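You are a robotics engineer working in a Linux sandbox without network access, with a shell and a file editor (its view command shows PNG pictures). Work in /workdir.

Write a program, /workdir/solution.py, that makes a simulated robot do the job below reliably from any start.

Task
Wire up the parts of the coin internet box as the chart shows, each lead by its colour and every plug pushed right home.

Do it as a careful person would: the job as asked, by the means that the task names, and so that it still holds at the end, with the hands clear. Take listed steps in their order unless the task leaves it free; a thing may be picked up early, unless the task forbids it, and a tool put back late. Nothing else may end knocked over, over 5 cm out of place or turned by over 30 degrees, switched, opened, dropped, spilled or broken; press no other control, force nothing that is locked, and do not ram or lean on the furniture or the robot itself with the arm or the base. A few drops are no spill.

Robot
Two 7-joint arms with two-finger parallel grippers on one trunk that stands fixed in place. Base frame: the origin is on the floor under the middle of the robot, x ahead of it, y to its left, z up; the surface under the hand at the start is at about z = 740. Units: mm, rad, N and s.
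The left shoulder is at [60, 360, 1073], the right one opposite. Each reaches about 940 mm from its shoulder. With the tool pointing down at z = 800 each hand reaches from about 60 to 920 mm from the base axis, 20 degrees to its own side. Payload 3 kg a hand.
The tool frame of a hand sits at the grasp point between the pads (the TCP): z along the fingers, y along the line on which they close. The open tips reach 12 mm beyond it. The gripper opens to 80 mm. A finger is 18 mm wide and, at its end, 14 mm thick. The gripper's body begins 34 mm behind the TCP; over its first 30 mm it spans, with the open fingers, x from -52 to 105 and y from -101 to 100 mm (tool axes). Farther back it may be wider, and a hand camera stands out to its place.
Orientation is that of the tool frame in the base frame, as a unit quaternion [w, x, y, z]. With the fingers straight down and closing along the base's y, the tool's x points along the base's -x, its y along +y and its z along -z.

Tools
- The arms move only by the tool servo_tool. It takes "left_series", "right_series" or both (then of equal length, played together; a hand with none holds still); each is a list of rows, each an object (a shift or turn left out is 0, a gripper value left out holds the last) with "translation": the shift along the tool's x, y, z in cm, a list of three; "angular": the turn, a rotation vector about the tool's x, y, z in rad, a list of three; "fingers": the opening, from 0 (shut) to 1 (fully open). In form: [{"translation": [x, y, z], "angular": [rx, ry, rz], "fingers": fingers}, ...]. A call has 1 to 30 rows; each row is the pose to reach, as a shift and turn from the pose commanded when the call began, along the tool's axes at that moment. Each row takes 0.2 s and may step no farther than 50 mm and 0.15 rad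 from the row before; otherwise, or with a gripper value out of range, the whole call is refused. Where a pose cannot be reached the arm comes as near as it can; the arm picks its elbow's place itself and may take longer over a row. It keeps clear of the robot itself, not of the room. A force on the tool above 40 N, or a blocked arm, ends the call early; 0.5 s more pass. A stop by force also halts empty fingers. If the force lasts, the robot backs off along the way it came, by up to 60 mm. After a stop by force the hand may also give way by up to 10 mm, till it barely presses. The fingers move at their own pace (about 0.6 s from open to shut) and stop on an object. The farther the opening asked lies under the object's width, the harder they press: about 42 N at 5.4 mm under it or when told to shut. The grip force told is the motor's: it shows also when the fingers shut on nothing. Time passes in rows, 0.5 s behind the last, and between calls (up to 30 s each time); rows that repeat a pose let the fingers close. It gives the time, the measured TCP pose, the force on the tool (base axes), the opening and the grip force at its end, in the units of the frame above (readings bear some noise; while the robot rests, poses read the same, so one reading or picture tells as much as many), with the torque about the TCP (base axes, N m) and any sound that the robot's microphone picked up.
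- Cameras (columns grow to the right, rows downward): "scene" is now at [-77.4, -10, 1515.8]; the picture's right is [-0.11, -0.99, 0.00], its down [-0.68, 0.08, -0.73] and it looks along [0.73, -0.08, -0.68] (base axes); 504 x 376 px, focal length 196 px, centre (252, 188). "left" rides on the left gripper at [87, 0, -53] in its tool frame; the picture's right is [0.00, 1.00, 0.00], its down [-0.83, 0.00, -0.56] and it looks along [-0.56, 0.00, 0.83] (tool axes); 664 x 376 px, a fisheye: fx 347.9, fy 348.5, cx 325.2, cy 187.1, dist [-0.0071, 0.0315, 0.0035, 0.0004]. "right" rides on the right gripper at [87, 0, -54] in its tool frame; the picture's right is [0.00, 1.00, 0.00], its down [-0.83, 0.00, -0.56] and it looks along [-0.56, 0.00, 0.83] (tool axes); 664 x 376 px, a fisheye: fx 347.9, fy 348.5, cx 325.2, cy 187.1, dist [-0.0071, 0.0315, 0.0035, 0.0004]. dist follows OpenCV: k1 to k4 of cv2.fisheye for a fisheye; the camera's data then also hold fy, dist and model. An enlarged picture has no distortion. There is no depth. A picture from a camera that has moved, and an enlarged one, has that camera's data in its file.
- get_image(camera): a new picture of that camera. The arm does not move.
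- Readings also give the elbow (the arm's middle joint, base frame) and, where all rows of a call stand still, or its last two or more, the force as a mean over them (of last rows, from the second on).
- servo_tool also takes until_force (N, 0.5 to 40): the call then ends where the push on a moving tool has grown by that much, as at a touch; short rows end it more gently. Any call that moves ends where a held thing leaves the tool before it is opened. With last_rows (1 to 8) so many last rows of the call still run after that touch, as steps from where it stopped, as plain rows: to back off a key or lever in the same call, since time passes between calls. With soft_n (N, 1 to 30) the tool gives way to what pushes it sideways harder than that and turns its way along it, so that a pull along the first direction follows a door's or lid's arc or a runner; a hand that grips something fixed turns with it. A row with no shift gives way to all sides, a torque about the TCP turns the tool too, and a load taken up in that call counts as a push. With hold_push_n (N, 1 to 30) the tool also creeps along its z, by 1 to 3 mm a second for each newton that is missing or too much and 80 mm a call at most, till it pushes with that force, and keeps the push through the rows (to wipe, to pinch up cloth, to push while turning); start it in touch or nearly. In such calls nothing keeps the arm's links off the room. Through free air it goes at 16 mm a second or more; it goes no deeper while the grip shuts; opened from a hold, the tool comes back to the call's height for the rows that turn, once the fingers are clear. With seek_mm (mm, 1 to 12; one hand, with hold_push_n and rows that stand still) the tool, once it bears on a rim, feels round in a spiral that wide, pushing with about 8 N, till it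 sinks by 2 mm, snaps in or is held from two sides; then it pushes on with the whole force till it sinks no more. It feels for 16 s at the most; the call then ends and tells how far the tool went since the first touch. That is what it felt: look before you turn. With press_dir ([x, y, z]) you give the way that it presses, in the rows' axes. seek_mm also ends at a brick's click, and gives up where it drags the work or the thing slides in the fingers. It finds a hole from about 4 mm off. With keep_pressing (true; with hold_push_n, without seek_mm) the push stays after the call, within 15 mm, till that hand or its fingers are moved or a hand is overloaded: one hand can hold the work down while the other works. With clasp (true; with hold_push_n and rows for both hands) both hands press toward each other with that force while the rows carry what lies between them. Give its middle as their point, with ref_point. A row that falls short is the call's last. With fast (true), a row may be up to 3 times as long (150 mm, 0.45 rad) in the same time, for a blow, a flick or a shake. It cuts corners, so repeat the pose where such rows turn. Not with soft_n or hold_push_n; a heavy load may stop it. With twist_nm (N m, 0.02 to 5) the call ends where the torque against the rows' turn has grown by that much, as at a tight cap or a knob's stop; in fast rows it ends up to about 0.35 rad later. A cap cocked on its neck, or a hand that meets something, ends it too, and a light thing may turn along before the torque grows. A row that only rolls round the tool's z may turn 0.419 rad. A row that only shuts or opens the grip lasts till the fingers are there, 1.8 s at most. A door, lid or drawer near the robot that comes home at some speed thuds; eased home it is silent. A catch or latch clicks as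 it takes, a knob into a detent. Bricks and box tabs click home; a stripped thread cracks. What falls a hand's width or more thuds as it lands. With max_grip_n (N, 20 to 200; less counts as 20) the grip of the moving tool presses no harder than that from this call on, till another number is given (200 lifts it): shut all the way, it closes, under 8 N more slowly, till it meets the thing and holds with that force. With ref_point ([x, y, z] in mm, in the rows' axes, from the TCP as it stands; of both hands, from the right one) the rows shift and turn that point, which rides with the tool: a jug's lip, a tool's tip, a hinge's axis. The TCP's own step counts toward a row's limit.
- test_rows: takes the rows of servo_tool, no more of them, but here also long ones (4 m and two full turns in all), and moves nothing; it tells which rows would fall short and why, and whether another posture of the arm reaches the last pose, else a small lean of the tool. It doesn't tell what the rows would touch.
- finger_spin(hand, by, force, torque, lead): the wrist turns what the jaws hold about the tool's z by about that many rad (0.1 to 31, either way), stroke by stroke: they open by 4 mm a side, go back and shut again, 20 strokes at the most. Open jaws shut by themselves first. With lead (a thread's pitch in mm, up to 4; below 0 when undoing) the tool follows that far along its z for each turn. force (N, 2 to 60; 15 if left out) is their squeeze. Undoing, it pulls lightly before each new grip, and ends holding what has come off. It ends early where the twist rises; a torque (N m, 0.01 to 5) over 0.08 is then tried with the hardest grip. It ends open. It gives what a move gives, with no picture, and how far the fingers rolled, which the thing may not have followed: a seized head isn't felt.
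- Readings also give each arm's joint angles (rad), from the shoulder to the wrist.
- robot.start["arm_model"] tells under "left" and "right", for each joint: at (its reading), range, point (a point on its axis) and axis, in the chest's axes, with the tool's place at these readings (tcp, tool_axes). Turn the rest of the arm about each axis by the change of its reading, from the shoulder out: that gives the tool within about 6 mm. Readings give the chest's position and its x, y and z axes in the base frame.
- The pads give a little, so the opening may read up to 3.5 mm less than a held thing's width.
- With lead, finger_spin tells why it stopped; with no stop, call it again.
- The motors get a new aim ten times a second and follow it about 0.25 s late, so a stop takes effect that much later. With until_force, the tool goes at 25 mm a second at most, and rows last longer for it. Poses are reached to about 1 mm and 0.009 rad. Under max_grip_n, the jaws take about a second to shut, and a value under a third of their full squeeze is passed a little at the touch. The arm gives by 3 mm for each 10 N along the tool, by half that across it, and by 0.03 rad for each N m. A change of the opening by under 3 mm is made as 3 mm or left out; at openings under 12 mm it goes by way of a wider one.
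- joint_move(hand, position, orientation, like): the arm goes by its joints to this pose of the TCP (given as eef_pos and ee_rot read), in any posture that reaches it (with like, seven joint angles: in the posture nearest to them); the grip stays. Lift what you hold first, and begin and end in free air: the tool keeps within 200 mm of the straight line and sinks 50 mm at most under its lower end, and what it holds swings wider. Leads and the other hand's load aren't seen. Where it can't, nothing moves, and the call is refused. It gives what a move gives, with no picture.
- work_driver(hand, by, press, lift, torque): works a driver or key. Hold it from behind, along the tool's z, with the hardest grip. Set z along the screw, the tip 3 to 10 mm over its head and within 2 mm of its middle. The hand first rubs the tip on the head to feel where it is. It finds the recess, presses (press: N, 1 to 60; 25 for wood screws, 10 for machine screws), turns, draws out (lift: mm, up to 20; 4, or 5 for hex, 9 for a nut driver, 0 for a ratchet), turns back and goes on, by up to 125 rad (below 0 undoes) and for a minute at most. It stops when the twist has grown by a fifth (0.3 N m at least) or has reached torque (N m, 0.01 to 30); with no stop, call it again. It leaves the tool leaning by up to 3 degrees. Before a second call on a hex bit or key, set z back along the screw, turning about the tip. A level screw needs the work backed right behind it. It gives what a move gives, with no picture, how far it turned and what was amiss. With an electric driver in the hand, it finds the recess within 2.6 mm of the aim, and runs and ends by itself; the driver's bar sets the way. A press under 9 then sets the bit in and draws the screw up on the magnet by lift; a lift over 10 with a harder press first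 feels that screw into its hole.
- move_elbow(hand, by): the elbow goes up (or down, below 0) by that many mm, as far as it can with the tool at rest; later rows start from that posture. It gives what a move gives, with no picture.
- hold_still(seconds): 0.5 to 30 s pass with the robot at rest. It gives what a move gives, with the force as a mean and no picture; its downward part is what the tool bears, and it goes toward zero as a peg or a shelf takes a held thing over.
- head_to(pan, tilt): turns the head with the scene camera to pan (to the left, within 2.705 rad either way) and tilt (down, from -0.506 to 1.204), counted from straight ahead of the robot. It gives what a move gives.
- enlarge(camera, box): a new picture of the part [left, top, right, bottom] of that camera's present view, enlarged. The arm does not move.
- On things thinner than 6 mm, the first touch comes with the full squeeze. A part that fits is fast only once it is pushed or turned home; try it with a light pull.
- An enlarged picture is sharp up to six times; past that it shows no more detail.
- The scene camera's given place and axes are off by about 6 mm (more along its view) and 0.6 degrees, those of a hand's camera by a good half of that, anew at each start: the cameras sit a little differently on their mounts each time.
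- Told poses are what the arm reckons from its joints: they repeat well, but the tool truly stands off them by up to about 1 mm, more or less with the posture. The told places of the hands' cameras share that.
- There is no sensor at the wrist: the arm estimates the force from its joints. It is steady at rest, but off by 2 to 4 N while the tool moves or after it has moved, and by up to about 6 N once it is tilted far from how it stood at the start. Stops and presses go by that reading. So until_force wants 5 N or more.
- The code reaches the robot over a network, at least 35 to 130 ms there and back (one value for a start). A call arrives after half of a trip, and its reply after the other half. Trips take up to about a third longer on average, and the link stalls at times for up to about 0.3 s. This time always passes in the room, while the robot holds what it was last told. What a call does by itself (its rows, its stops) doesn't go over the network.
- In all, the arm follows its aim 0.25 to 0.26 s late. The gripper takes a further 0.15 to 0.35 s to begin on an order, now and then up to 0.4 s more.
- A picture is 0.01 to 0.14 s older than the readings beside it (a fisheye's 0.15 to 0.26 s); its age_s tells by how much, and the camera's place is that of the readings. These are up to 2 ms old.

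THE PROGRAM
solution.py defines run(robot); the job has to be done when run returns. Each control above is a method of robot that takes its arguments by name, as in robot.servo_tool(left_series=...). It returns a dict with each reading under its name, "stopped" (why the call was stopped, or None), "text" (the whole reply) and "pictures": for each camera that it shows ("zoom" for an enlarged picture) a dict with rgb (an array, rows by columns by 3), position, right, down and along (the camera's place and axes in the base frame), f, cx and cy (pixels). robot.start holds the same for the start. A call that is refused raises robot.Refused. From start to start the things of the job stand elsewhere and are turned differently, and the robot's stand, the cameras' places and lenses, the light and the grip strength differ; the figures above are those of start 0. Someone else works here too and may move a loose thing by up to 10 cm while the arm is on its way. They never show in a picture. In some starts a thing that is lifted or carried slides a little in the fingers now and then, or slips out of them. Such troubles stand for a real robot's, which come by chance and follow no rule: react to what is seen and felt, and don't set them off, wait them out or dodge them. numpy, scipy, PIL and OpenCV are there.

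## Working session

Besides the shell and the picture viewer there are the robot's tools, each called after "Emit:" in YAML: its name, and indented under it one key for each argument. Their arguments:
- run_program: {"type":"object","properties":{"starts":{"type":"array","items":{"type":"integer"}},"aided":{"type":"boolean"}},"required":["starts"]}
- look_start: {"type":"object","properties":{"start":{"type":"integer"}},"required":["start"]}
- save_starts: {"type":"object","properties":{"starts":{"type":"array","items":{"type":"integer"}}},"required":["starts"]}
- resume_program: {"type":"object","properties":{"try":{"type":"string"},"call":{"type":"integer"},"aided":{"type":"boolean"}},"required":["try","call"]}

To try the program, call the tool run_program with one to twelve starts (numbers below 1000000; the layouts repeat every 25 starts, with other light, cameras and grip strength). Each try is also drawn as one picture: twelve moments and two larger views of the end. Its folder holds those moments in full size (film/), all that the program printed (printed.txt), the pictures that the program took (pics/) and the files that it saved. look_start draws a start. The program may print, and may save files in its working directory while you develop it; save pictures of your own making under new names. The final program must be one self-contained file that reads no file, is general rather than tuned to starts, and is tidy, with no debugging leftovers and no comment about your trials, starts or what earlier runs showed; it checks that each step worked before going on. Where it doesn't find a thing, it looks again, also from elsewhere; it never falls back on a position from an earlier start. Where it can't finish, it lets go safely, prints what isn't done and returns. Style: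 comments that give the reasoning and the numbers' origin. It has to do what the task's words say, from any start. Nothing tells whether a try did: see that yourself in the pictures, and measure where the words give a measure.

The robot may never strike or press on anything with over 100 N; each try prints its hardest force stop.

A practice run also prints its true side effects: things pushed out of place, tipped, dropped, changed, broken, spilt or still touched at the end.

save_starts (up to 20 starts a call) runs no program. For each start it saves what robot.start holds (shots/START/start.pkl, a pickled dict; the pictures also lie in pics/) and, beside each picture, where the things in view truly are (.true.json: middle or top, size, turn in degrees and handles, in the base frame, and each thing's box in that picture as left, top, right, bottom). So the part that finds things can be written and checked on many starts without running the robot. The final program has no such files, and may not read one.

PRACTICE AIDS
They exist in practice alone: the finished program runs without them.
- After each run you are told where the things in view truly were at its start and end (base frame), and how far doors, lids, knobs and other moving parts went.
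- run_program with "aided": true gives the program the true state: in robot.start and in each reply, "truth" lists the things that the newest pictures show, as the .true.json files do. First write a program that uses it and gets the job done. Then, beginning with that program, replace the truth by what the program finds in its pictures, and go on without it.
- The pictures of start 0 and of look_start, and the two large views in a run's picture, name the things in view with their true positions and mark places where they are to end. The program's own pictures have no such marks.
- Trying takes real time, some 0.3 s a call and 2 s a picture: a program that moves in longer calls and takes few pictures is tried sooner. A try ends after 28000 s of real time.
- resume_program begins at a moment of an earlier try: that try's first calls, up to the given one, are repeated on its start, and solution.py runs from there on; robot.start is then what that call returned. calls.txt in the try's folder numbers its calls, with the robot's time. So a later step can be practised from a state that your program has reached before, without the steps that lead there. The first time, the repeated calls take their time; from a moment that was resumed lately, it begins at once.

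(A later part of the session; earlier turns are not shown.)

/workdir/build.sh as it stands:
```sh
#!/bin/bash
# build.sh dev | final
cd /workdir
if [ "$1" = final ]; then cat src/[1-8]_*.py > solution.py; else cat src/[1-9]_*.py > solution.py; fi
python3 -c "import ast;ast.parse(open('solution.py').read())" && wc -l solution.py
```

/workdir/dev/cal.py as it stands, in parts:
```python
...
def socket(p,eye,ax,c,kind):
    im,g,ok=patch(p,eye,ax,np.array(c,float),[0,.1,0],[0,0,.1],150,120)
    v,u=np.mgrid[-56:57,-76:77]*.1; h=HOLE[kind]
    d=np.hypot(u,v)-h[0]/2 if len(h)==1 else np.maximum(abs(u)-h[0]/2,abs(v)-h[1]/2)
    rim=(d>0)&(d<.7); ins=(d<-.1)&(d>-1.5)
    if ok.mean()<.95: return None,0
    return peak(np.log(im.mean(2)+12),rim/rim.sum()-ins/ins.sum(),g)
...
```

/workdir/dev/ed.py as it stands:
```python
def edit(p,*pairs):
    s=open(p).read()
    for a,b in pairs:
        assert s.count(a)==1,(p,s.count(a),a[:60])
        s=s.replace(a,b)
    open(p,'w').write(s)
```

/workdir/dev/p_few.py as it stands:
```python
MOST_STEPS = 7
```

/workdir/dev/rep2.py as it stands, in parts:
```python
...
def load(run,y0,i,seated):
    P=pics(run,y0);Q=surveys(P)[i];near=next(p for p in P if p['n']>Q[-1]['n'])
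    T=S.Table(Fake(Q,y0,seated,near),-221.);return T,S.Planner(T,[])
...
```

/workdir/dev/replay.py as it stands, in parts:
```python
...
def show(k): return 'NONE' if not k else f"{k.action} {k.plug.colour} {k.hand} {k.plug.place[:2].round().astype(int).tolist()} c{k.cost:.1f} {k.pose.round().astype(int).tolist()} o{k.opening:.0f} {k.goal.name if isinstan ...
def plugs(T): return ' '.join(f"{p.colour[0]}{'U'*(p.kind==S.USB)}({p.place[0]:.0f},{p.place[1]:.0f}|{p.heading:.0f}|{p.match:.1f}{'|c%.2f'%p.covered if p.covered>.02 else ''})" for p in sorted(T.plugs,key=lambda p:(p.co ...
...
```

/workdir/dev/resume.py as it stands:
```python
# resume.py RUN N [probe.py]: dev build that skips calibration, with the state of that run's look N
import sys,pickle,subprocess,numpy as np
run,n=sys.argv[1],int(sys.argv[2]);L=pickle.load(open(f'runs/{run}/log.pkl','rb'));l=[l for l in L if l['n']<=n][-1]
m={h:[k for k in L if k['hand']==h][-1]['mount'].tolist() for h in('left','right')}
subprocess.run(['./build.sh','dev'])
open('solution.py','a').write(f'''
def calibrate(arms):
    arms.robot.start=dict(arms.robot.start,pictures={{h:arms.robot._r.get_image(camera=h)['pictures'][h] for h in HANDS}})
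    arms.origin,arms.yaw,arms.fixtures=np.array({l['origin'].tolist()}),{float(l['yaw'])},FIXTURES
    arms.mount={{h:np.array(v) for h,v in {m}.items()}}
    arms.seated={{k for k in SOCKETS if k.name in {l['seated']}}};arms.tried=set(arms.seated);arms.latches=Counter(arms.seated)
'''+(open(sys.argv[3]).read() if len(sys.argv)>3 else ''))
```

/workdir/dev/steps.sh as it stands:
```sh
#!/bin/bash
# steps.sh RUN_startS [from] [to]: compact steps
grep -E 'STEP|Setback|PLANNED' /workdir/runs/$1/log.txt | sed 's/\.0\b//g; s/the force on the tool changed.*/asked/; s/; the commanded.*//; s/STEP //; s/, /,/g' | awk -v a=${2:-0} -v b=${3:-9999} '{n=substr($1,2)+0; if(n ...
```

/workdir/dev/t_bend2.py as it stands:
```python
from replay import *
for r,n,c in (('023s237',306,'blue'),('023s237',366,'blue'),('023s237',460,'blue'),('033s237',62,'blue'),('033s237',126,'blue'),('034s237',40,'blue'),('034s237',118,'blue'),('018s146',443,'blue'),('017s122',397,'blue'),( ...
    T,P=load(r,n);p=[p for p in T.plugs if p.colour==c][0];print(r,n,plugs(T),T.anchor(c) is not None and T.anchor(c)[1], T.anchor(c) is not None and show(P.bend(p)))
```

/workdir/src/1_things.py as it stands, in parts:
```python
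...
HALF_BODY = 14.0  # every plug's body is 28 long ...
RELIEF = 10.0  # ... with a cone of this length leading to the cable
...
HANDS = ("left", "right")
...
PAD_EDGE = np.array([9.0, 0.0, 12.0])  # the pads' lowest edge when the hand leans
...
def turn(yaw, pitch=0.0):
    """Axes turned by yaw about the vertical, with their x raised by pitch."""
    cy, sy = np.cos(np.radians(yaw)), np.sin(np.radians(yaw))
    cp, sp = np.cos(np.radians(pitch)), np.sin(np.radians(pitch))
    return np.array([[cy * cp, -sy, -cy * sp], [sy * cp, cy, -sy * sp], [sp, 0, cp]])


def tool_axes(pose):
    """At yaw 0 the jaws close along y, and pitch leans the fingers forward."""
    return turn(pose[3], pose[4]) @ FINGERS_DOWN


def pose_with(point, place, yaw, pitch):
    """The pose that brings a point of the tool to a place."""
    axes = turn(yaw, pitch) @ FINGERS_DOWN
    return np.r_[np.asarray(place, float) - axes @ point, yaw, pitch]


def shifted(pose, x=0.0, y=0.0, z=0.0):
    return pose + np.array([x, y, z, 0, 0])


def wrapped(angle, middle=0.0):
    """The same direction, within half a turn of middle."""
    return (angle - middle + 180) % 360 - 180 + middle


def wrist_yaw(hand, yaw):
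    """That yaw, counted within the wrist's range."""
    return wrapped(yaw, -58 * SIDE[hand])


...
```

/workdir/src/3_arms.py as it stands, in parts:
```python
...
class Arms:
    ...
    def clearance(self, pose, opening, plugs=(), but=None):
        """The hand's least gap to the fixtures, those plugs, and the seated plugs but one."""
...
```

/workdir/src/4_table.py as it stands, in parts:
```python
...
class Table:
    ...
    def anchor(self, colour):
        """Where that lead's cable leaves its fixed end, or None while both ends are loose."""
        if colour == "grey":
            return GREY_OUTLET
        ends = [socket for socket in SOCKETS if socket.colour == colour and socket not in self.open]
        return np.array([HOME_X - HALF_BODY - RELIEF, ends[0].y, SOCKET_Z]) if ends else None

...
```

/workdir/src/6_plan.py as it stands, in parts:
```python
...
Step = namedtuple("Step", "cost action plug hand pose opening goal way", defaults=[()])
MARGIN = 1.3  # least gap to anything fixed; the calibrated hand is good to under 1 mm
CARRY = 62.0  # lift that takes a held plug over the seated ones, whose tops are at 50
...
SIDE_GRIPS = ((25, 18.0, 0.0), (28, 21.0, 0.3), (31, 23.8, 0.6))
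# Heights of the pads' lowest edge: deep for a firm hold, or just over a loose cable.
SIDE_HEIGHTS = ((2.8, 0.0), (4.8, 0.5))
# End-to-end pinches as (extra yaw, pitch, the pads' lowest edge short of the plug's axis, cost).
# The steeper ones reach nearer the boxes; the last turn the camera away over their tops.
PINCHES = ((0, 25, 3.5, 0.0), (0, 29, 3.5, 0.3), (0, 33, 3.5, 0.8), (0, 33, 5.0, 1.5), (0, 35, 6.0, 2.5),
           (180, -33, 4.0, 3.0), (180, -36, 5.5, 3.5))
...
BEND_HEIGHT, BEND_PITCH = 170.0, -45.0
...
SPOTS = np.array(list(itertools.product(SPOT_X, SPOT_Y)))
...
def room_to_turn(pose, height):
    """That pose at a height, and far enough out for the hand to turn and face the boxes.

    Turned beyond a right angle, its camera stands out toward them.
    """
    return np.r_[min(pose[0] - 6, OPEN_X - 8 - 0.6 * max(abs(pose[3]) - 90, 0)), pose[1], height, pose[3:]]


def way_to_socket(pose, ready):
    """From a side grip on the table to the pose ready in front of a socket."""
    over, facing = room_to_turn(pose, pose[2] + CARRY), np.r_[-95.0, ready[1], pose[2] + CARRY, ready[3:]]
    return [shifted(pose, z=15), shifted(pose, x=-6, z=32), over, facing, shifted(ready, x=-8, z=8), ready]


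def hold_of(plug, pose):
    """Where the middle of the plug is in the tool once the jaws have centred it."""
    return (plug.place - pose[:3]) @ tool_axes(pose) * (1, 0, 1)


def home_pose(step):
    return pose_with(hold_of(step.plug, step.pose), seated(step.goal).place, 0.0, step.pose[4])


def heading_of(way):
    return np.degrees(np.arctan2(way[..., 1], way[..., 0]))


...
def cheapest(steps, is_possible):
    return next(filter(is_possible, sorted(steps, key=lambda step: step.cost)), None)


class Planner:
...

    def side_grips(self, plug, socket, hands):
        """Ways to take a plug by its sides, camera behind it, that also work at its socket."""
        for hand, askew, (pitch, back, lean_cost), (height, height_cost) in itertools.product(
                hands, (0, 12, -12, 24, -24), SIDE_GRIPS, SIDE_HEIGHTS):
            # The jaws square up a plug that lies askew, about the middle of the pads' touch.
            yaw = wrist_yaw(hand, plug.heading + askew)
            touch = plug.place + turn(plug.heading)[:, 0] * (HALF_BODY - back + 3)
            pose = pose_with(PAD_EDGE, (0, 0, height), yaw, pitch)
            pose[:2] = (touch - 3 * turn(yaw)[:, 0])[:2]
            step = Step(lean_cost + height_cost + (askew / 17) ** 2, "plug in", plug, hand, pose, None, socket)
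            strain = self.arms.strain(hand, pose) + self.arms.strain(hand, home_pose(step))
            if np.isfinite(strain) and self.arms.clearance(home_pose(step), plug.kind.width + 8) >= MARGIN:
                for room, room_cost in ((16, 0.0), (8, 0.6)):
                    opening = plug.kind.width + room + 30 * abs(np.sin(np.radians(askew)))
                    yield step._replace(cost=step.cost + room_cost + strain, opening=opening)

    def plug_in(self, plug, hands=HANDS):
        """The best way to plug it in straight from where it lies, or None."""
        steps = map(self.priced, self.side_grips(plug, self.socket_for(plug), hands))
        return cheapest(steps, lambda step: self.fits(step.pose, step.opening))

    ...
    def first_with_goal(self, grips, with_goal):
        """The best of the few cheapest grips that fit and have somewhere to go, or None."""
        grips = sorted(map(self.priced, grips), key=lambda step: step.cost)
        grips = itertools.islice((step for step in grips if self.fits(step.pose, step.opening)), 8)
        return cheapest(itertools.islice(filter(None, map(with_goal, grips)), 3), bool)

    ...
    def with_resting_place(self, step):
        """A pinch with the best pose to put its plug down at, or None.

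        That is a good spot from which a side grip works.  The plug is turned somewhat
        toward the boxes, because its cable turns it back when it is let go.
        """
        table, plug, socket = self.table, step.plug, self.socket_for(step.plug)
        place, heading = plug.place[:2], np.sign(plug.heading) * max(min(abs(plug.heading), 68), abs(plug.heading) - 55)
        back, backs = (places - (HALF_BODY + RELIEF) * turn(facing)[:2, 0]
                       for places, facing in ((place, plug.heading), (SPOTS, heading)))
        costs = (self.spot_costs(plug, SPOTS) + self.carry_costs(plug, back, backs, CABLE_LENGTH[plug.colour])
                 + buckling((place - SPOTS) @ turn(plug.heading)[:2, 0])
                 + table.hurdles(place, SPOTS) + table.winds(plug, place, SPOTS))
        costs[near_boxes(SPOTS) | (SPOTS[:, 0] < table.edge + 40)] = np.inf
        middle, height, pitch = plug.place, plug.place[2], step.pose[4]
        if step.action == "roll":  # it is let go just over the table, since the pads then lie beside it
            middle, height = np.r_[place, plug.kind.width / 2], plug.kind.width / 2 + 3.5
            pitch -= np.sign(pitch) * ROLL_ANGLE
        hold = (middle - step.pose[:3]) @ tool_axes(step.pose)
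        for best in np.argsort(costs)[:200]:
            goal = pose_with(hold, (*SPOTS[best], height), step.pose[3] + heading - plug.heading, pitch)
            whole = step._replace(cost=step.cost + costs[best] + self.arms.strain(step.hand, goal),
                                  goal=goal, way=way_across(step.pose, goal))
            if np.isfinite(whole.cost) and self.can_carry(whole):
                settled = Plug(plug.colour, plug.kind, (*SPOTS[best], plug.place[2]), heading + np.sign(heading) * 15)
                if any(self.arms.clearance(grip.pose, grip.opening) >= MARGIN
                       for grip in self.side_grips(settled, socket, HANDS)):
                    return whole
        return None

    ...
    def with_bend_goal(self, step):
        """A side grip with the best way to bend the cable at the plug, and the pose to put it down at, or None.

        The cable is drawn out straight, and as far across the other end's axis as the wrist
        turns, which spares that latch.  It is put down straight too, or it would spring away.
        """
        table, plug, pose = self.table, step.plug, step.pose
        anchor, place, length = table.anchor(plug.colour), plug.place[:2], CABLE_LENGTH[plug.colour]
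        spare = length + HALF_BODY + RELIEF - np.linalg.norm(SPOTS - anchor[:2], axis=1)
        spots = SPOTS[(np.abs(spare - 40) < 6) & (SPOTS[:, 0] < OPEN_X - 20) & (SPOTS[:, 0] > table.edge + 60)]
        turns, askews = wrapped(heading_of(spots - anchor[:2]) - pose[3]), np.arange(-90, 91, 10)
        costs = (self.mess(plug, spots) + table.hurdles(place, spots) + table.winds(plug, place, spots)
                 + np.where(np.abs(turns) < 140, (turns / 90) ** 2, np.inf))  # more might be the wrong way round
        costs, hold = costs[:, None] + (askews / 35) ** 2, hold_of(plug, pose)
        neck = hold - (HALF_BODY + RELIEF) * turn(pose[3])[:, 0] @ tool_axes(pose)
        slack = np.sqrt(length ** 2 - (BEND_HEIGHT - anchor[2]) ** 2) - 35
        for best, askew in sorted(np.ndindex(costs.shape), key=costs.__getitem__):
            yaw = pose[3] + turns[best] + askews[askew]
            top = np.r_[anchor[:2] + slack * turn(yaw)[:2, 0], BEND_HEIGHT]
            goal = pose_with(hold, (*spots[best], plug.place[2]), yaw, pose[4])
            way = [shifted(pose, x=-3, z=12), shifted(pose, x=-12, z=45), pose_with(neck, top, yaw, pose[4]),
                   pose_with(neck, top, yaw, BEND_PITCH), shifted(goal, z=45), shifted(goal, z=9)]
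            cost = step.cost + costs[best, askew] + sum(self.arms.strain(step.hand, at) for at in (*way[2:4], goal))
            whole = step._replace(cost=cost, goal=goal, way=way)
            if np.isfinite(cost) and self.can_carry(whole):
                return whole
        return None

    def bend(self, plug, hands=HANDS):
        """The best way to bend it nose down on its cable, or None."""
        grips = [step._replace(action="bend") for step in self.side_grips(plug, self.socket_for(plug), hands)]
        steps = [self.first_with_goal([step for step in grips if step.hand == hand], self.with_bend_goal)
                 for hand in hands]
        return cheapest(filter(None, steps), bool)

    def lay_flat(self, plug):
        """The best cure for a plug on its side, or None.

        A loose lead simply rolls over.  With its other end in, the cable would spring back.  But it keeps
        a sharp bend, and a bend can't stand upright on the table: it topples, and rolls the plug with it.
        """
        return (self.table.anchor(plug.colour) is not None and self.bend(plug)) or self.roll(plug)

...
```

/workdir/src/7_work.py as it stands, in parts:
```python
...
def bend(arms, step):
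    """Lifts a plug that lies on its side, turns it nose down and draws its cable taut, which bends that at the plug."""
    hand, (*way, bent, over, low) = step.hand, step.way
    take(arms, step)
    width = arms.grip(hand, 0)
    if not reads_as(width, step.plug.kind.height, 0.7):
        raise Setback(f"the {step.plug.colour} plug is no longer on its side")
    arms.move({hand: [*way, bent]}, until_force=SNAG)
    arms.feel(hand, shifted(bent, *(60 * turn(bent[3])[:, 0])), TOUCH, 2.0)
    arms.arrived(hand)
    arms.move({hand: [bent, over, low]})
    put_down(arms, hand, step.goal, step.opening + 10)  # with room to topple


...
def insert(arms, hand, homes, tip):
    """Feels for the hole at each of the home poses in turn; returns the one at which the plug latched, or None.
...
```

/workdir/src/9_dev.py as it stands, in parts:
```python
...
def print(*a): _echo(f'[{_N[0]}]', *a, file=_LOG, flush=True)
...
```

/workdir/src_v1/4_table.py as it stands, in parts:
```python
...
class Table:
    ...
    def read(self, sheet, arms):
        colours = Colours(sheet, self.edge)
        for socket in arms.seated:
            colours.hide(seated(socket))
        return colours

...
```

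```bash
cd /workdir; cat > /tmp/e.py <<'EOF'
import sys; sys.path.insert(0,'dev')
from ed import edit
s=open('src/6_plan.py').read()
a=s.index('    def side_grips(self'); b=s.index('    def plug_in(self')
old=s[a:b]
new='''    def side_grips(self, plug, socket, hands):
        """Ways to take a plug by its sides that also work at its socket."""
        for step in side_holds("plug in", plug, hands, socket):
            strain = self.arms.strain(step.hand, step.pose) + self.arms.strain(step.hand, home_pose(step))
            if np.isfinite(strain) and self.arms.clearance(home_pose(step), plug.kind.width + 8) >= MARGIN:
                yield step._replace(cost=step.cost + strain)

'''
a=s.index('    def bend(self'); b=s.index('    def lay_flat(self')
old2=s[a:b]
new2='''    def bend(self, plug, hands=HANDS):
        """The best way to bend it nose down on its cable, or None.  The camera may be before or behind it."""
        steps = []
        for hand, (flip, lean) in itertools.product(hands, ((0, 1), (180, -1))):
            grips = []
            for step in side_holds("bend", plug, [hand]):
                pose = np.r_[step.pose[:3], wrist_yaw(hand, step.pose[3] + flip), lean * step.pose[4]]
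                grips.append(step._replace(cost=step.cost + self.arms.strain(hand, pose), pose=pose))
            steps.append(self.first_with_goal([step for step in grips if np.isfinite(step.cost)], self.with_bend_goal))
        return cheapest(filter(None, steps), bool)

'''
edit('src/6_plan.py',(old,new),(old2,new2),
('''SIDE_HEIGHTS = ((2.8, 0.0), (4.8, 0.5))
''','''SIDE_HEIGHTS = ((2.8, 0.0), (4.8, 0.5))
# How much wider than the plug the jaws are opened.
SIDE_ROOMS = ((16, 0.0), (8, 0.6))
'''),
('''def hold_of(plug, pose):''','''def side_holds(action, plug, hands, goal=None):
    """Ways to take a plug by its sides, camera behind it."""
    for hand, askew, (pitch, back, lean_cost), (height, height_cost) in itertools.product(
            hands, (0, 12, -12, 24, -24), SIDE_GRIPS, SIDE_HEIGHTS):
        # The jaws square up a plug that lies askew, about the middle of the pads' touch.
        yaw = wrist_yaw(hand, plug.heading + askew)
        touch = plug.place + turn(plug.heading)[:, 0] * (HALF_BODY - back + 3)
        pose = pose_with(PAD_EDGE, (0, 0, height), yaw, pitch)
        pose[:2] = (touch - 3 * turn(yaw)[:, 0])[:2]
        for room, room_cost in SIDE_ROOMS:
            opening = plug.kind.width + room + 30 * abs(np.sin(np.radians(askew)))
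            yield Step(lean_cost + height_cost + room_cost + (askew / 17) ** 2, action, plug, hand, pose, opening, goal)


def facing(pose):
    """The way that a plug points when it is held by its sides at that pose; the hand leans toward its cable."""
    return np.sign(pose[4]) * turn(pose[3])[:, 0]


def hold_of(plug, pose):'''),
('''        turns, askews = wrapped(heading_of(spots - anchor[:2]) - pose[3]), np.arange(-90, 91, 10)
''','''        turns, askews = wrapped(heading_of(spots - anchor[:2]) - heading_of(facing(pose))), np.arange(-90, 91, 10)
'''),
('''        neck = hold - (HALF_BODY + RELIEF) * turn(pose[3])[:, 0] @ tool_axes(pose)
''','''        neck = hold - (HALF_BODY + RELIEF) * facing(pose) @ tool_axes(pose)
'''),
('''            top = np.r_[anchor[:2] + slack * turn(yaw)[:2, 0], BEND_HEIGHT]
            goal = pose_with(hold, (*spots[best], plug.place[2]), yaw, pose[4])
            way = [shifted(pose, x=-3, z=12), shifted(pose, x=-12, z=45), pose_with(neck, top, yaw, pose[4]),
                   pose_with(neck, top, yaw, BEND_PITCH), shifted(goal, z=45), shifted(goal, z=9)]
''','''            goal = pose_with(hold, (*spots[best], plug.place[2]), yaw, pose[4])
            top = np.r_[(anchor + slack * facing(goal))[:2], BEND_HEIGHT]
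            way = [shifted(pose, x=-3, z=12), shifted(pose, x=-12, z=45), pose_with(neck, top, yaw, pose[4]),
                   pose_with(neck, top, yaw, BEND_PITCH * np.sign(pose[4])), shifted(goal, z=45), shifted(goal, z=9)]
'''),
('''    over, facing = room_to_turn(pose, pose[2] + CARRY), np.r_[-95.0, ready[1], pose[2] + CARRY, ready[3:]]
    return [shifted(pose, z=15), shifted(pose, x=-6, z=32), over, facing, shifted(ready, x=-8, z=8), ready]''',
'''    over, before = room_to_turn(pose, pose[2] + CARRY), np.r_[-95.0, ready[1], pose[2] + CARRY, ready[3:]]
    return [shifted(pose, z=15), shifted(pose, x=-6, z=32), over, before, shifted(ready, x=-8, z=8), ready]'''),
('''        back, backs = (places - (HALF_BODY + RELIEF) * turn(facing)[:2, 0]
                       for places, facing in ((place, plug.heading), (SPOTS, heading)))''',
'''        back, backs = (places - (HALF_BODY + RELIEF) * turn(angle)[:2, 0]
                       for places, angle in ((place, plug.heading), (SPOTS, heading)))'''),
)
edit('src/7_work.py',('shifted(bent, *(60 * turn(bent[3])[:, 0]))','shifted(bent, *(60 * facing(step.goal)))'))
EOF
python3 /tmp/e.py; ./build.sh dev; cat dev/lib.py | head -20; cat >> dev/t_bend2.py <<'EOF'
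for r,n in (('037s237',48),('037s237',91),('037s237',109)):
    T,P=load(r,n);p=[p for p in T.plugs if p.colour=='blue'][0];print(r,n,plugs(T),show(P.bend(p)))
EOF
python3 dev/t_bend2.py 2>&1 | cut -c1-250
```

```text
2095 solution.py
import sys,glob,types,pickle,time,numpy as np,cv2
from PIL import Image
def module():
    m=types.ModuleType('sol'); exec(compile(''.join(open(f).read() for f in sorted(glob.glob('/workdir/src/[1-8]_*.py'))),'/workdir/solution.py','exec'),m.__dict__); return m
S=module(); sys.modules['sol']=S
def q2R(q): return S.Rotation.from_quat([*q[1:],q[0]]).as_matrix()
def save(a,n='dev/t.png'): Image.fromarray(np.clip(a,0,255).astype('uint8')).save(n)
import os,re
import json
def looks(run):
    L=pickle.load(open(f'runs/{run}/log.pkl','rb'))
    F=sorted(glob.glob(f'runs/{run}/pics/*_zoom.png'),key=lambda f:int(os.path.basename(f).split('_')[0]));k=0
    for l in L:
        k0=k
        while k<len(F):
            j=json.load(open(F[k][:-4]+'.json'));k+=1
            if abs(j['f']-l['pic']['f'])<0.2 and abs(j['cx']-l['pic']['cx'])<0.2 and abs(j['cy']-l['pic']['cy'])<0.2: l['file']=F[k-1];break
        else: k=k0
        l['run']=run
    return [l for l in L if 'file' in l]
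023s237 306 b(-189,-45|-180|1.0) w(-159,31|79|0.9) y(-196,83|78|1.1) 180.0 bend blue right [-189, -45] c1.4 [-185, -45, 17, 0, -25] o31 [-135, -68, 17, 69, -25]
023s237 366 b(-134,-42|172|1.1|c0.03) y(-196,84|78|1.1|c0.03) 180.0 bend blue right [-134, -42] c0.8 [-130, -42, 17, -8, -25] o31 [-150, -68, 17, 66, -25]
023s237 460 b(-152,-10|64|0.9|c0.07) 180.0 bend blue left [-152, -10] c1.8 [-154, -13, 19, -116, -25] o31 [-135, 428, 19, -69, -25]
033s237 62 b(-98,-21|91|0.9|c0.08) 180.0 NONE
033s237 126 b(-121,-18|84|0.9|c0.09) 180.0 bend blue left [-121, -18] c17.0 [-123, -27, 20, -120, -31] o43 [-133, 423, 20, -69, -31]
034s237 40 b(-122,-20|133|1.1|c0.06) y(-196,82|78|1.1) 180.0 bend blue right [-122, -20] c3.1 [-119, -22, 17, -23, -25] o43 [-150, -68, 17, 66, -25]
034s237 118 b(-159,-11|114|1.0|c0.09) 180.0 bend blue left [-159, -11] c2.7 [-159, -15, 17, -90, -25] o43 [-135, 428, 17, -69, -25]
018s146 443 b(-166,42|-118|1.1) 180.0 bend blue right [-166, 42] c0.8 [-164, 46, 17, 62, -25] o31 [-150, -68, 17, 66, -25]
017s122 397 b(-123,148|-101|1.1) 180.0 bend blue left [-123, 148] c10.0 [-122, 152, 17, -101, 25] o31 [-150, -68, 17, -114, 25]
017s122 415 b(-172,58|-133|1.1) 180.0 bend blue left [-172, 58] c1.0 [-169, 60, 17, -133, 25] o31 [-150, -68, 17, -114, 25]
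016s117 313 y(-200,-388|-84|0.9) y(-104,36|112|0.8|c0.23) False False
016s108 479 wU(-174,-250|-87|1.0) -78.0 bend white right [-174, -250] c9.0 [-173, -243, 18, 81, -28] o39 [-141, -306, 18, 66, -28]
037s237 48 b(-137,-52|-179|1.1|c0.04) bend blue right [-137, -52] c15.5 [-133, -52, 19, 1, -25] o31 [-150, -68, 19, 66, -25]
037s237 91 b(-171,-8|150|1.0|c0.04) bend blue right [-171, -8] c1.6 [-168, -10, 17, -30, -25] o31 [-150, -68, 17, 66, -25]
037s237 109 b(-149,4|152|1.1|c0.04) bend blue right [-149, 4] c3.1 [-145, 4, 17, -4, -25] o43 [-150, -68, 17, 66, -25]
```

```bash
cd /workdir; echo 'MOST_STEPS = 9' > dev/p_few.py; python3 dev/resume.py 023_start237 366 dev/p_few.py
```

```text
2095 solution.py
```

Emit:
resume_program:
  try: "023_start237"
  call: 366

```text
start 237: the program ran to its end; ended at 1094 s after 121 calls; force stops 0; side effects: none; picture: runs/038_start237/film.png
truly, at the start (base frame, mm): blue lead middle [663.0, 41.0, 743.0]; blue plug middle [660.0, 208.0, 746.0], turned 1.0 degrees; blue plug middle [666.0, -126.0, 746.0], turned -179.0 degrees; yellow lead middle [605.0, -188.0, 742.0]; yellow plug middle [595.0, 109.0, 746.0], turned 2.0 degrees; yellow plug middle [615.0, -485.0, 746.0], turned -178.0 degrees; white lead middle [700.0, -263.0, 743.0]; white plug middle [699.0, -107.0, 746.0], turned 0.0 degrees; white plug middle [702.0, -418.0, 746.0], turned -180.0 degrees; red lead middle [677.0, -386.0, 743.0]; red plug middle [688.0, -231.0, 746.0], turned -5.0 degrees; red plug middle [666.0, -541.0, 746.0], turned 175.0 degrees; grey lead middle [740.0, 120.0, 746.0]; grey plug middle [739.0, -41.0, 746.0], turned -176.0 degrees
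truly, at the end (base frame, mm): blue lead middle [698.0, 26.0, 767.0]; blue plug middle [777.0, 115.0, 783.0], turned -91.0 degrees; blue plug middle [777.0, -39.0, 783.0], turned -90.0 degrees; yellow lead middle [657.0, -290.0, 756.0]; yellow plug middle [777.0, -91.0, 783.0], turned -90.0 degrees; yellow plug middle [777.0, -480.0, 783.0], turned -91.0 degrees; white lead middle [693.0, -198.0, 769.0]; white plug middle [776.0, -143.0, 783.0], turned -90.0 degrees; white plug middle [775.0, -247.0, 783.0], turned -90.0 degrees; red lead middle [694.0, -368.0, 771.0]; red plug middle [776.0, -303.0, 783.0], turned -90.0 degrees; red plug middle [776.0, -420.0, 783.0], turned -90.0 degrees; grey lead middle [732.0, 125.0, 757.0]; grey plug middle [778.0, 13.0, 783.0], turned -90.0 degrees
```

```bash
cd /workdir; bash dev/steps.sh 038_start237 | cut -c1-220; grep -E "hole" runs/038_start237/log.txt | cut -c1-200
```

```text
[8] plug in blue right [-133,-42] 170 pose [-130,-44,17,146,25] o 43 c 2 TIMER ANT
[14] Setback: the grip on the blue plug reads 12.1 mm
[25] bend blue right [-142,-49] 174 pose [-139,-50,17,-6,-25] o 31 c 0.7 [-142,-69,17,57,-25]
[46] fetch blue left [-145,-94] -138 pose [-146,-93,23,-48,25] o 64 c -5.4 [-144,-48,23,7,25]
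[67] plug in blue left [-162,-67] -58 pose [-164,-64,17,-58,25] o 31 c 0 TIMER ANT
[96] plug in yellow right [-195,83] 78 pose [-196,79,17,78,25] o 31 c 0 TIMER NET
[76] hole [-0.1  6.8] home -18.3 hold [ 1.   0.  11.6] droop 0.0
[105] hole [0.4 0.7] home -18.3 hold [ 1.  -0.  11.6] droop 0.0
```

```bash
cd /workdir; ./build.sh dev
```

```text
2095 solution.py
```

Emit:
run_program:
  starts: [255,261,262,266,271,272,273,274,250,253,258,267]

```text
start 255: the program ran to its end; ended at 771 s after 365 calls; force stops 0; side effects: piso yellow lead a on the floor; piso yellow lead b on the floor; piso white lead a on the floor; piso white lead b on the floor; picture: runs/039_start255/film.png
truly, at the start (base frame, mm): blue lead middle [727.0, 55.0, 744.0]; blue plug middle [767.0, 206.0, 746.0], turned 6.0 degrees; blue plug middle [619.0, -68.0, 746.0], turned 132.0 degrees; yellow lead middle [748.0, -134.0, 743.0]; yellow plug middle [735.0, 162.0, 746.0], turned 8.0 degrees; yellow plug middle [750.0, -431.0, 746.0], turned -180.0 degrees; white lead middle [733.0, -150.0, 744.0]; white plug middle [772.0, 0.0, 747.0], turned -18.0 degrees; white plug middle [693.0, -300.0, 746.0], turned 164.0 degrees; red lead middle [645.0, -216.0, 743.0]; red plug middle [656.0, -61.0, 746.0], turned -5.0 degrees; red plug middle [633.0, -372.0, 746.0], turned 175.0 degrees; grey lead middle [725.0, 214.0, 746.0]; grey plug middle [690.0, 54.0, 746.0], turned 180.0 degrees
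truly, at the end (base frame, mm): blue lead middle [695.0, 135.0, 763.0]; blue plug middle [777.0, 215.0, 783.0], turned -90.0 degrees; blue plug middle [777.0, 61.0, 783.0], turned -90.0 degrees; yellow lead middle [421.0, -211.0, 6.0]; yellow plug middle [602.0, -430.0, 7.0], turned 123.0 degrees; yellow plug middle [163.0, -87.0, 7.0], turned 131.0 degrees; white lead middle [495.0, -220.0, 11.0]; white plug middle [572.0, -323.0, 6.0], turned 72.0 degrees; white plug middle [554.0, -116.0, 6.0], turned 114.0 degrees; red lead middle [695.0, -268.0, 768.0]; red plug middle [776.0, -203.0, 783.0], turned -90.0 degrees; red plug middle [775.0, -320.0, 782.0], turned -90.0 degrees; grey lead middle [727.0, 224.0, 767.0]; grey plug middle [778.0, 113.0, 783.0], turned -90.0 degrees

start 261: the program ran to its end; ended at 1278 s after 579 calls; force stops 0; side effects: none; picture: runs/039_start261/film.png
truly, at the start (base frame, mm): blue lead middle [721.0, 216.0, 743.0]; blue plug middle [680.0, 378.0, 746.0], turned 15.0 degrees; blue plug middle [762.0, 54.0, 746.0], turned -168.0 degrees; yellow lead middle [718.0, -169.0, 744.0]; yellow plug middle [705.0, 125.0, 748.0], turned 17.0 degrees; yellow plug middle [704.0, -466.0, 746.0], turned 177.0 degrees; white lead middle [617.0, -178.0, 743.0]; white plug middle [599.0, -24.0, 746.0], turned 6.0 degrees; white plug middle [636.0, -333.0, 746.0], turned -174.0 degrees; red lead middle [732.0, -396.0, 743.0]; red plug middle [761.0, -243.0, 746.0], turned -11.0 degrees; red plug middle [703.0, -549.0, 746.0], turned 169.0 degrees; grey lead middle [726.0, 189.0, 747.0]; grey plug middle [715.0, 33.0, 746.0], turned 173.0 degrees
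truly, at the end (base frame, mm): blue lead middle [717.0, 107.0, 766.0]; blue plug middle [777.0, 165.0, 783.0], turned -90.0 degrees; blue plug middle [777.0, 11.0, 783.0], turned -90.0 degrees; yellow lead middle [674.0, -265.0, 755.0]; yellow plug middle [777.0, -41.0, 783.0], turned -89.0 degrees; yellow plug middle [777.0, -430.0, 783.0], turned -89.0 degrees; white lead middle [693.0, -150.0, 771.0]; white plug middle [776.0, -93.0, 783.0], turned -90.0 degrees; white plug middle [775.0, -197.0, 783.0], turned -90.0 degrees; red lead middle [695.0, -305.0, 770.0]; red plug middle [776.0, -253.0, 783.0], turned -90.0 degrees; red plug middle [776.0, -370.0, 783.0], turned 19.0 degrees; grey lead middle [735.0, 175.0, 754.0]; grey plug middle [778.0, 63.0, 783.0], turned -91.0 degrees

start 262: the program ran to its end; ended at 720 s after 328 calls; force stops 0; side effects: none; picture: runs/039_start262/film.png
truly, at the start (base frame, mm): blue lead middle [663.0, 41.0, 743.0]; blue plug middle [660.0, 208.0, 746.0], turned 1.0 degrees; blue plug middle [666.0, -126.0, 746.0], turned -179.0 degrees; yellow lead middle [605.0, -188.0, 742.0]; yellow plug middle [595.0, 109.0, 746.0], turned 2.0 degrees; yellow plug middle [615.0, -485.0, 746.0], turned -178.0 degrees; white lead middle [700.0, -263.0, 743.0]; white plug middle [699.0, -107.0, 746.0], turned 0.0 degrees; white plug middle [702.0, -418.0, 746.0], turned -180.0 degrees; red lead middle [677.0, -386.0, 743.0]; red plug middle [688.0, -231.0, 746.0], turned -5.0 degrees; red plug middle [666.0, -541.0, 746.0], turned 175.0 degrees; grey lead middle [740.0, 120.0, 746.0]; grey plug middle [739.0, -41.0, 746.0], turned -176.0 degrees
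truly, at the end (base frame, mm): blue lead middle [693.0, 33.0, 769.0]; blue plug middle [777.0, 115.0, 783.0], turned -90.0 degrees; blue plug middle [777.0, -39.0, 783.0], turned -90.0 degrees; yellow lead middle [657.0, -290.0, 756.0]; yellow plug middle [777.0, -91.0, 783.0], turned -90.0 degrees; yellow plug middle [777.0, -480.0, 783.0], turned -90.0 degrees; white lead middle [693.0, -199.0, 769.0]; white plug middle [776.0, -143.0, 783.0], turned -90.0 degrees; white plug middle [775.0, -247.0, 783.0], turned -90.0 degrees; red lead middle [696.0, -356.0, 768.0]; red plug middle [776.0, -302.0, 783.0], turned -92.0 degrees; red plug middle [776.0, -420.0, 783.0], turned -90.0 degrees; grey lead middle [732.0, 125.0, 756.0]; grey plug middle [778.0, 13.0, 783.0], turned -90.0 degrees

start 266: the program ran to its end; ended at 862 s after 391 calls; force stops 0; side effects: none; picture: runs/039_start266/film.png
truly, at the start (base frame, mm): blue lead middle [659.0, 97.0, 743.0]; blue plug middle [662.0, 265.0, 746.0], turned -2.0 degrees; blue plug middle [666.0, -70.0, 746.0], turned -175.0 degrees; yellow lead middle [634.0, -185.0, 742.0]; yellow plug middle [641.0, 113.0, 746.0], turned -3.0 degrees; yellow plug middle [630.0, -482.0, 746.0], turned 179.0 degrees; white lead middle [737.0, -224.0, 743.0]; white plug middle [708.0, -71.0, 746.0], turned 11.0 degrees; white plug middle [749.0, -379.0, 749.0], turned 179.0 degrees; red lead middle [761.0, -368.0, 743.0]; red plug middle [765.0, -212.0, 746.0], turned -2.0 degrees; red plug middle [761.0, -523.0, 746.0], turned 179.0 degrees; grey lead middle [735.0, 184.0, 746.0]; grey plug middle [747.0, 28.0, 746.0], turned -175.0 degrees
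truly, at the end (base frame, mm): blue lead middle [693.0, 83.0, 769.0]; blue plug middle [777.0, 165.0, 783.0], turned -90.0 degrees; blue plug middle [777.0, 11.0, 783.0], turned -90.0 degrees; yellow lead middle [657.0, -238.0, 756.0]; yellow plug middle [777.0, -41.0, 783.0], turned -90.0 degrees; yellow plug middle [777.0, -430.0, 783.0], turned -90.0 degrees; white lead middle [692.0, -138.0, 780.0]; white plug middle [776.0, -93.0, 783.0], turned -150.0 degrees; white plug middle [775.0, -197.0, 783.0], turned -90.0 degrees; red lead middle [695.0, -316.0, 769.0]; red plug middle [776.0, -253.0, 783.0], turned -90.0 degrees; red plug middle [776.0, -370.0, 783.0], turned -90.0 degrees; grey lead middle [732.0, 177.0, 758.0]; grey plug middle [778.0, 63.0, 783.0], turned -90.0 degrees

start 271: the program ran to its end; ended at 897 s after 413 calls; force stops 0; side effects: piso blue lead a on the floor; piso blue lead b on the floor; picture: runs/039_start271/film.png
truly, at the start (base frame, mm): blue lead middle [735.0, 161.0, 743.0]; blue plug middle [717.0, 327.0, 746.0], turned 7.0 degrees; blue plug middle [754.0, -5.0, 746.0], turned -173.0 degrees; yellow lead middle [613.0, -177.0, 742.0]; yellow plug middle [628.0, 120.0, 746.0], turned -3.0 degrees; yellow plug middle [597.0, -474.0, 746.0], turned 177.0 degrees; white lead middle [708.0, -297.0, 743.0]; white plug middle [691.0, -142.0, 746.0], turned 6.0 degrees; white plug middle [725.0, -452.0, 746.0], turned -174.0 degrees; red lead middle [748.0, -398.0, 743.0]; red plug middle [740.0, -243.0, 746.0], turned 2.0 degrees; red plug middle [755.0, -554.0, 746.0], turned -178.0 degrees; grey lead middle [732.0, 106.0, 747.0]; grey plug middle [695.0, -55.0, 746.0], turned 173.0 degrees
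truly, at the end (base frame, mm): blue lead middle [402.0, -144.0, 6.0]; blue plug middle [336.0, -8.0, 6.0], turned 173.0 degrees; blue plug middle [533.0, -245.0, 6.0], turned 58.0 degrees; yellow lead middle [656.0, -291.0, 766.0]; yellow plug middle [777.0, -92.0, 783.0], turned -88.0 degrees; yellow plug middle [777.0, -480.0, 783.0], turned -90.0 degrees; white lead middle [695.0, -190.0, 764.0]; white plug middle [775.0, -143.0, 782.0], turned -154.0 degrees; white plug middle [775.0, -247.0, 783.0], turned -91.0 degrees; red lead middle [695.0, -368.0, 768.0]; red plug middle [776.0, -303.0, 783.0], turned -90.0 degrees; red plug middle [775.0, -420.0, 782.0], turned -90.0 degrees; grey lead middle [729.0, 118.0, 756.0]; grey plug middle [778.0, 13.0, 783.0], turned -90.0 degrees

start 272: the program ran to its end; ended at 984 s after 443 calls; force stops 0; side effects: none; picture: runs/039_start272/film.png
truly, at the start (base frame, mm): blue lead middle [690.0, 258.0, 743.0]; blue plug middle [702.0, 425.0, 746.0], turned -4.0 degrees; blue plug middle [678.0, 91.0, 746.0], turned 176.0 degrees; yellow lead middle [621.0, -86.0, 742.0]; yellow plug middle [633.0, 211.0, 746.0], turned -2.0 degrees; yellow plug middle [610.0, -383.0, 746.0], turned 178.0 degrees; white lead middle [688.0, -176.0, 743.0]; white plug middle [675.0, -21.0, 746.0], turned 4.0 degrees; white plug middle [701.0, -331.0, 746.0], turned -176.0 degrees; red lead middle [750.0, -278.0, 743.0]; red plug middle [741.0, -122.0, 746.0], turned 3.0 degrees; red plug middle [759.0, -433.0, 746.0], turned -177.0 degrees; grey lead middle [754.0, 249.0, 746.0]; grey plug middle [745.0, 85.0, 746.0], turned -179.0 degrees
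truly, at the end (base frame, mm): blue lead middle [693.0, 189.0, 766.0]; blue plug middle [777.0, 265.0, 783.0], turned -90.0 degrees; blue plug middle [777.0, 111.0, 783.0], turned -90.0 degrees; yellow lead middle [657.0, -139.0, 756.0]; yellow plug middle [777.0, 59.0, 783.0], turned -90.0 degrees; yellow plug middle [777.0, -330.0, 783.0], turned -91.0 degrees; white lead middle [693.0, -51.0, 773.0]; white plug middle [776.0, 7.0, 783.0], turned 168.0 degrees; white plug middle [775.0, -97.0, 783.0], turned -89.0 degrees; red lead middle [695.0, -219.0, 769.0]; red plug middle [776.0, -153.0, 783.0], turned -90.0 degrees; red plug middle [776.0, -270.0, 783.0], turned -90.0 degrees; grey lead middle [741.0, 259.0, 758.0]; grey plug middle [778.0, 163.0, 783.0], turned -90.0 degrees

start 273: the program ran to its end; ended at 811 s after 362 calls; force stops 0; side effects: none; picture: runs/039_start273/film.png
truly, at the start (base frame, mm): blue lead middle [684.0, 105.0, 743.0]; blue plug middle [679.0, 273.0, 746.0], turned 2.0 degrees; blue plug middle [688.0, -62.0, 746.0], turned -178.0 degrees; yellow lead middle [710.0, -294.0, 742.0]; yellow plug middle [751.0, 1.0, 746.0], turned -8.0 degrees; yellow plug middle [670.0, -589.0, 746.0], turned 172.0 degrees; white lead middle [768.0, -236.0, 743.0]; white plug middle [773.0, -80.0, 746.0], turned -2.0 degrees; white plug middle [764.0, -391.0, 746.0], turned 178.0 degrees; red lead middle [721.0, -325.0, 743.0]; red plug middle [749.0, -172.0, 746.0], turned -11.0 degrees; red plug middle [692.0, -478.0, 746.0], turned 169.0 degrees; grey lead middle [715.0, 197.0, 746.0]; grey plug middle [690.0, 43.0, 746.0], turned -178.0 degrees
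truly, at the end (base frame, mm): blue lead middle [693.0, 83.0, 768.0]; blue plug middle [777.0, 165.0, 783.0], turned -89.0 degrees; blue plug middle [777.0, 11.0, 783.0], turned -90.0 degrees; yellow lead middle [657.0, -239.0, 755.0]; yellow plug middle [777.0, -41.0, 783.0], turned -90.0 degrees; yellow plug middle [777.0, -430.0, 783.0], turned -90.0 degrees; white lead middle [695.0, -142.0, 785.0]; white plug middle [776.0, -93.0, 783.0], turned 24.0 degrees; white plug middle [774.0, -198.0, 783.0], turned -88.0 degrees; red lead middle [694.0, -319.0, 771.0]; red plug middle [776.0, -253.0, 783.0], turned -90.0 degrees; red plug middle [776.0, -370.0, 783.0], turned -90.0 degrees; grey lead middle [733.0, 178.0, 759.0]; grey plug middle [778.0, 63.0, 783.0], turned -90.0 degrees

start 274: the program ran to its end; ended at 945 s after 423 calls; force stops 0; side effects: none; picture: runs/039_start274/film.png
truly, at the start (base frame, mm): blue lead middle [623.0, 129.0, 746.0]; blue plug middle [658.0, 292.0, 746.0], turned -9.0 degrees; blue plug middle [551.0, -15.0, 727.0], turned 134.0 degrees; yellow lead middle [617.0, -210.0, 742.0]; yellow plug middle [596.0, 86.0, 746.0], turned 3.0 degrees; yellow plug middle [637.0, -507.0, 746.0], turned -176.0 degrees; white lead middle [720.0, -232.0, 743.0]; white plug middle [714.0, -76.0, 746.0], turned 2.0 degrees; white plug middle [726.0, -387.0, 746.0], turned -178.0 degrees; red lead middle [700.0, -346.0, 743.0]; red plug middle [669.0, -194.0, 746.0], turned 11.0 degrees; red plug middle [731.0, -499.0, 746.0], turned -169.0 degrees; grey lead middle [736.0, 196.0, 746.0]; grey plug middle [749.0, 46.0, 746.0], turned 175.0 degrees
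truly, at the end (base frame, mm): blue lead middle [693.0, 83.0, 768.0]; blue plug middle [777.0, 165.0, 783.0], turned -90.0 degrees; blue plug middle [777.0, 11.0, 783.0], turned -90.0 degrees; yellow lead middle [657.0, -240.0, 756.0]; yellow plug middle [777.0, -41.0, 783.0], turned -90.0 degrees; yellow plug middle [777.0, -430.0, 783.0], turned -90.0 degrees; white lead middle [731.0, -113.0, 778.0]; white plug middle [776.0, -93.0, 783.0], turned 176.0 degrees; white plug middle [775.0, -197.0, 783.0], turned -91.0 degrees; red lead middle [695.0, -319.0, 770.0]; red plug middle [776.0, -253.0, 783.0], turned -90.0 degrees; red plug middle [776.0, -370.0, 783.0], turned -90.0 degrees; grey lead middle [733.0, 178.0, 758.0]; grey plug middle [778.0, 63.0, 783.0], turned -90.0 degrees

start 250: the program ran to its end; ended at 821 s after 364 calls; force stops 0; side effects: none; picture: runs/039_start250/film.png
truly, at the start (base frame, mm): blue lead middle [683.0, 119.0, 743.0]; blue plug middle [681.0, 287.0, 746.0], turned 1.0 degrees; blue plug middle [685.0, -48.0, 746.0], turned -179.0 degrees; yellow lead middle [625.0, -140.0, 742.0]; yellow plug middle [634.0, 157.0, 746.0], turned -2.0 degrees; yellow plug middle [615.0, -438.0, 746.0], turned 178.0 degrees; white lead middle [761.0, -274.0, 743.0]; white plug middle [749.0, -120.0, 746.0], turned 9.0 degrees; white plug middle [766.0, -429.0, 746.0], turned -177.0 degrees; red lead middle [734.0, -385.0, 743.0]; red plug middle [752.0, -230.0, 746.0], turned -6.0 degrees; red plug middle [713.0, -539.0, 746.0], turned 172.0 degrees; grey lead middle [738.0, 184.0, 746.0]; grey plug middle [748.0, 28.0, 746.0], turned 180.0 degrees
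truly, at the end (base frame, mm): blue lead middle [693.0, 83.0, 770.0]; blue plug middle [777.0, 165.0, 783.0], turned -90.0 degrees; blue plug middle [777.0, 11.0, 783.0], turned -90.0 degrees; yellow lead middle [656.0, -238.0, 756.0]; yellow plug middle [777.0, -41.0, 783.0], turned -90.0 degrees; yellow plug middle [777.0, -430.0, 783.0], turned -91.0 degrees; white lead middle [693.0, -150.0, 773.0]; white plug middle [775.0, -93.0, 784.0], turned -90.0 degrees; white plug middle [775.0, -197.0, 783.0], turned -89.0 degrees; red lead middle [699.0, -324.0, 766.0]; red plug middle [776.0, -253.0, 783.0], turned -90.0 degrees; red plug middle [776.0, -370.0, 783.0], turned -90.0 degrees; grey lead middle [733.0, 177.0, 757.0]; grey plug middle [778.0, 63.0, 783.0], turned -90.0 degrees

start 253: the program ran to its end; ended at 820 s after 357 calls; force stops 0; side effects: none; picture: runs/039_start253/film.png
truly, at the start (base frame, mm): blue lead middle [657.0, 154.0, 743.0]; blue plug middle [637.0, 321.0, 746.0], turned 7.0 degrees; blue plug middle [676.0, -12.0, 746.0], turned -173.0 degrees; yellow lead middle [628.0, -108.0, 742.0]; yellow plug middle [648.0, 188.0, 746.0], turned -4.0 degrees; yellow plug middle [608.0, -405.0, 746.0], turned 176.0 degrees; white lead middle [719.0, -158.0, 743.0]; white plug middle [724.0, -3.0, 746.0], turned -3.0 degrees; white plug middle [713.0, -313.0, 746.0], turned 176.0 degrees; red lead middle [691.0, -276.0, 743.0]; red plug middle [647.0, -127.0, 746.0], turned 17.0 degrees; red plug middle [742.0, -423.0, 746.0], turned -160.0 degrees; grey lead middle [727.0, 256.0, 746.0]; grey plug middle [743.0, 111.0, 746.0], turned -178.0 degrees
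truly, at the end (base frame, mm): blue lead middle [693.0, 133.0, 769.0]; blue plug middle [777.0, 215.0, 783.0], turned -90.0 degrees; blue plug middle [777.0, 61.0, 783.0], turned -90.0 degrees; yellow lead middle [657.0, -186.0, 755.0]; yellow plug middle [777.0, 9.0, 783.0], turned -90.0 degrees; yellow plug middle [777.0, -380.0, 783.0], turned -91.0 degrees; white lead middle [693.0, -91.0, 768.0]; white plug middle [776.0, -43.0, 783.0], turned -90.0 degrees; white plug middle [775.0, -147.0, 783.0], turned -90.0 degrees; red lead middle [694.0, -268.0, 771.0]; red plug middle [776.0, -203.0, 783.0], turned -90.0 degrees; red plug middle [776.0, -320.0, 783.0], turned -90.0 degrees; grey lead middle [731.0, 227.0, 758.0]; grey plug middle [778.0, 113.0, 783.0], turned -90.0 degrees

start 258: the program ran to its end; ended at 733 s after 339 calls; force stops 0; side effects: none; picture: runs/039_start258/film.png
truly, at the start (base frame, mm): blue lead middle [656.0, 199.0, 743.0]; blue plug middle [666.0, 366.0, 746.0], turned -3.0 degrees; blue plug middle [645.0, 31.0, 746.0], turned 177.0 degrees; yellow lead middle [599.0, -88.0, 742.0]; yellow plug middle [601.0, 209.0, 746.0], turned 0.0 degrees; yellow plug middle [597.0, -386.0, 746.0], turned 180.0 degrees; white lead middle [713.0, -203.0, 743.0]; white plug middle [707.0, -47.0, 746.0], turned 2.0 degrees; white plug middle [719.0, -358.0, 746.0], turned -178.0 degrees; red lead middle [758.0, -246.0, 743.0]; red plug middle [749.0, -90.0, 746.0], turned 3.0 degrees; red plug middle [766.0, -401.0, 746.0], turned -177.0 degrees; grey lead middle [744.0, 213.0, 745.0]; grey plug middle [740.0, 50.0, 746.0], turned -178.0 degrees
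truly, at the end (base frame, mm): blue lead middle [693.0, 133.0, 769.0]; blue plug middle [777.0, 215.0, 783.0], turned -90.0 degrees; blue plug middle [777.0, 61.0, 783.0], turned -90.0 degrees; yellow lead middle [657.0, -187.0, 756.0]; yellow plug middle [777.0, 9.0, 783.0], turned -89.0 degrees; yellow plug middle [777.0, -380.0, 783.0], turned -90.0 degrees; white lead middle [694.0, -85.0, 769.0]; white plug middle [776.0, -43.0, 783.0], turned -91.0 degrees; white plug middle [775.0, -147.0, 783.0], turned -90.0 degrees; red lead middle [694.0, -268.0, 772.0]; red plug middle [776.0, -203.0, 783.0], turned -90.0 degrees; red plug middle [776.0, -320.0, 783.0], turned -90.0 degrees; grey lead middle [731.0, 223.0, 757.0]; grey plug middle [778.0, 113.0, 783.0], turned -90.0 degrees

start 267: the program ran to its end; ended at 860 s after 380 calls; force stops 0; side effects: none; picture: runs/039_start267/film.png
truly, at the start (base frame, mm): blue lead middle [610.0, 93.0, 743.0]; blue plug middle [618.0, 260.0, 746.0], turned -2.0 degrees; blue plug middle [603.0, -75.0, 746.0], turned 178.0 degrees; yellow lead middle [730.0, -228.0, 742.0]; yellow plug middle [684.0, 66.0, 746.0], turned 9.0 degrees; yellow plug middle [777.0, -522.0, 746.0], turned -171.0 degrees; white lead middle [740.0, -262.0, 743.0]; white plug middle [730.0, -106.0, 746.0], turned 4.0 degrees; white plug middle [736.0, -417.0, 747.0], turned 170.0 degrees; red lead middle [700.0, -377.0, 743.0]; red plug middle [665.0, -225.0, 746.0], turned 13.0 degrees; red plug middle [736.0, -528.0, 746.0], turned -167.0 degrees; grey lead middle [722.0, 206.0, 746.0]; grey plug middle [723.0, 58.0, 746.0], turned 176.0 degrees
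truly, at the end (base frame, mm): blue lead middle [693.0, 83.0, 769.0]; blue plug middle [777.0, 165.0, 783.0], turned -90.0 degrees; blue plug middle [777.0, 11.0, 783.0], turned -90.0 degrees; yellow lead middle [656.0, -241.0, 756.0]; yellow plug middle [777.0, -41.0, 783.0], turned -90.0 degrees; yellow plug middle [777.0, -430.0, 783.0], turned -90.0 degrees; white lead middle [693.0, -149.0, 770.0]; white plug middle [776.0, -93.0, 783.0], turned -90.0 degrees; white plug middle [775.0, -197.0, 783.0], turned -90.0 degrees; red lead middle [694.0, -318.0, 771.0]; red plug middle [776.0, -253.0, 783.0], turned -90.0 degrees; red plug middle [776.0, -370.0, 783.0], turned -90.0 degrees; grey lead middle [732.0, 177.0, 757.0]; grey plug middle [778.0, 63.0, 783.0], turned -90.0 degrees
```

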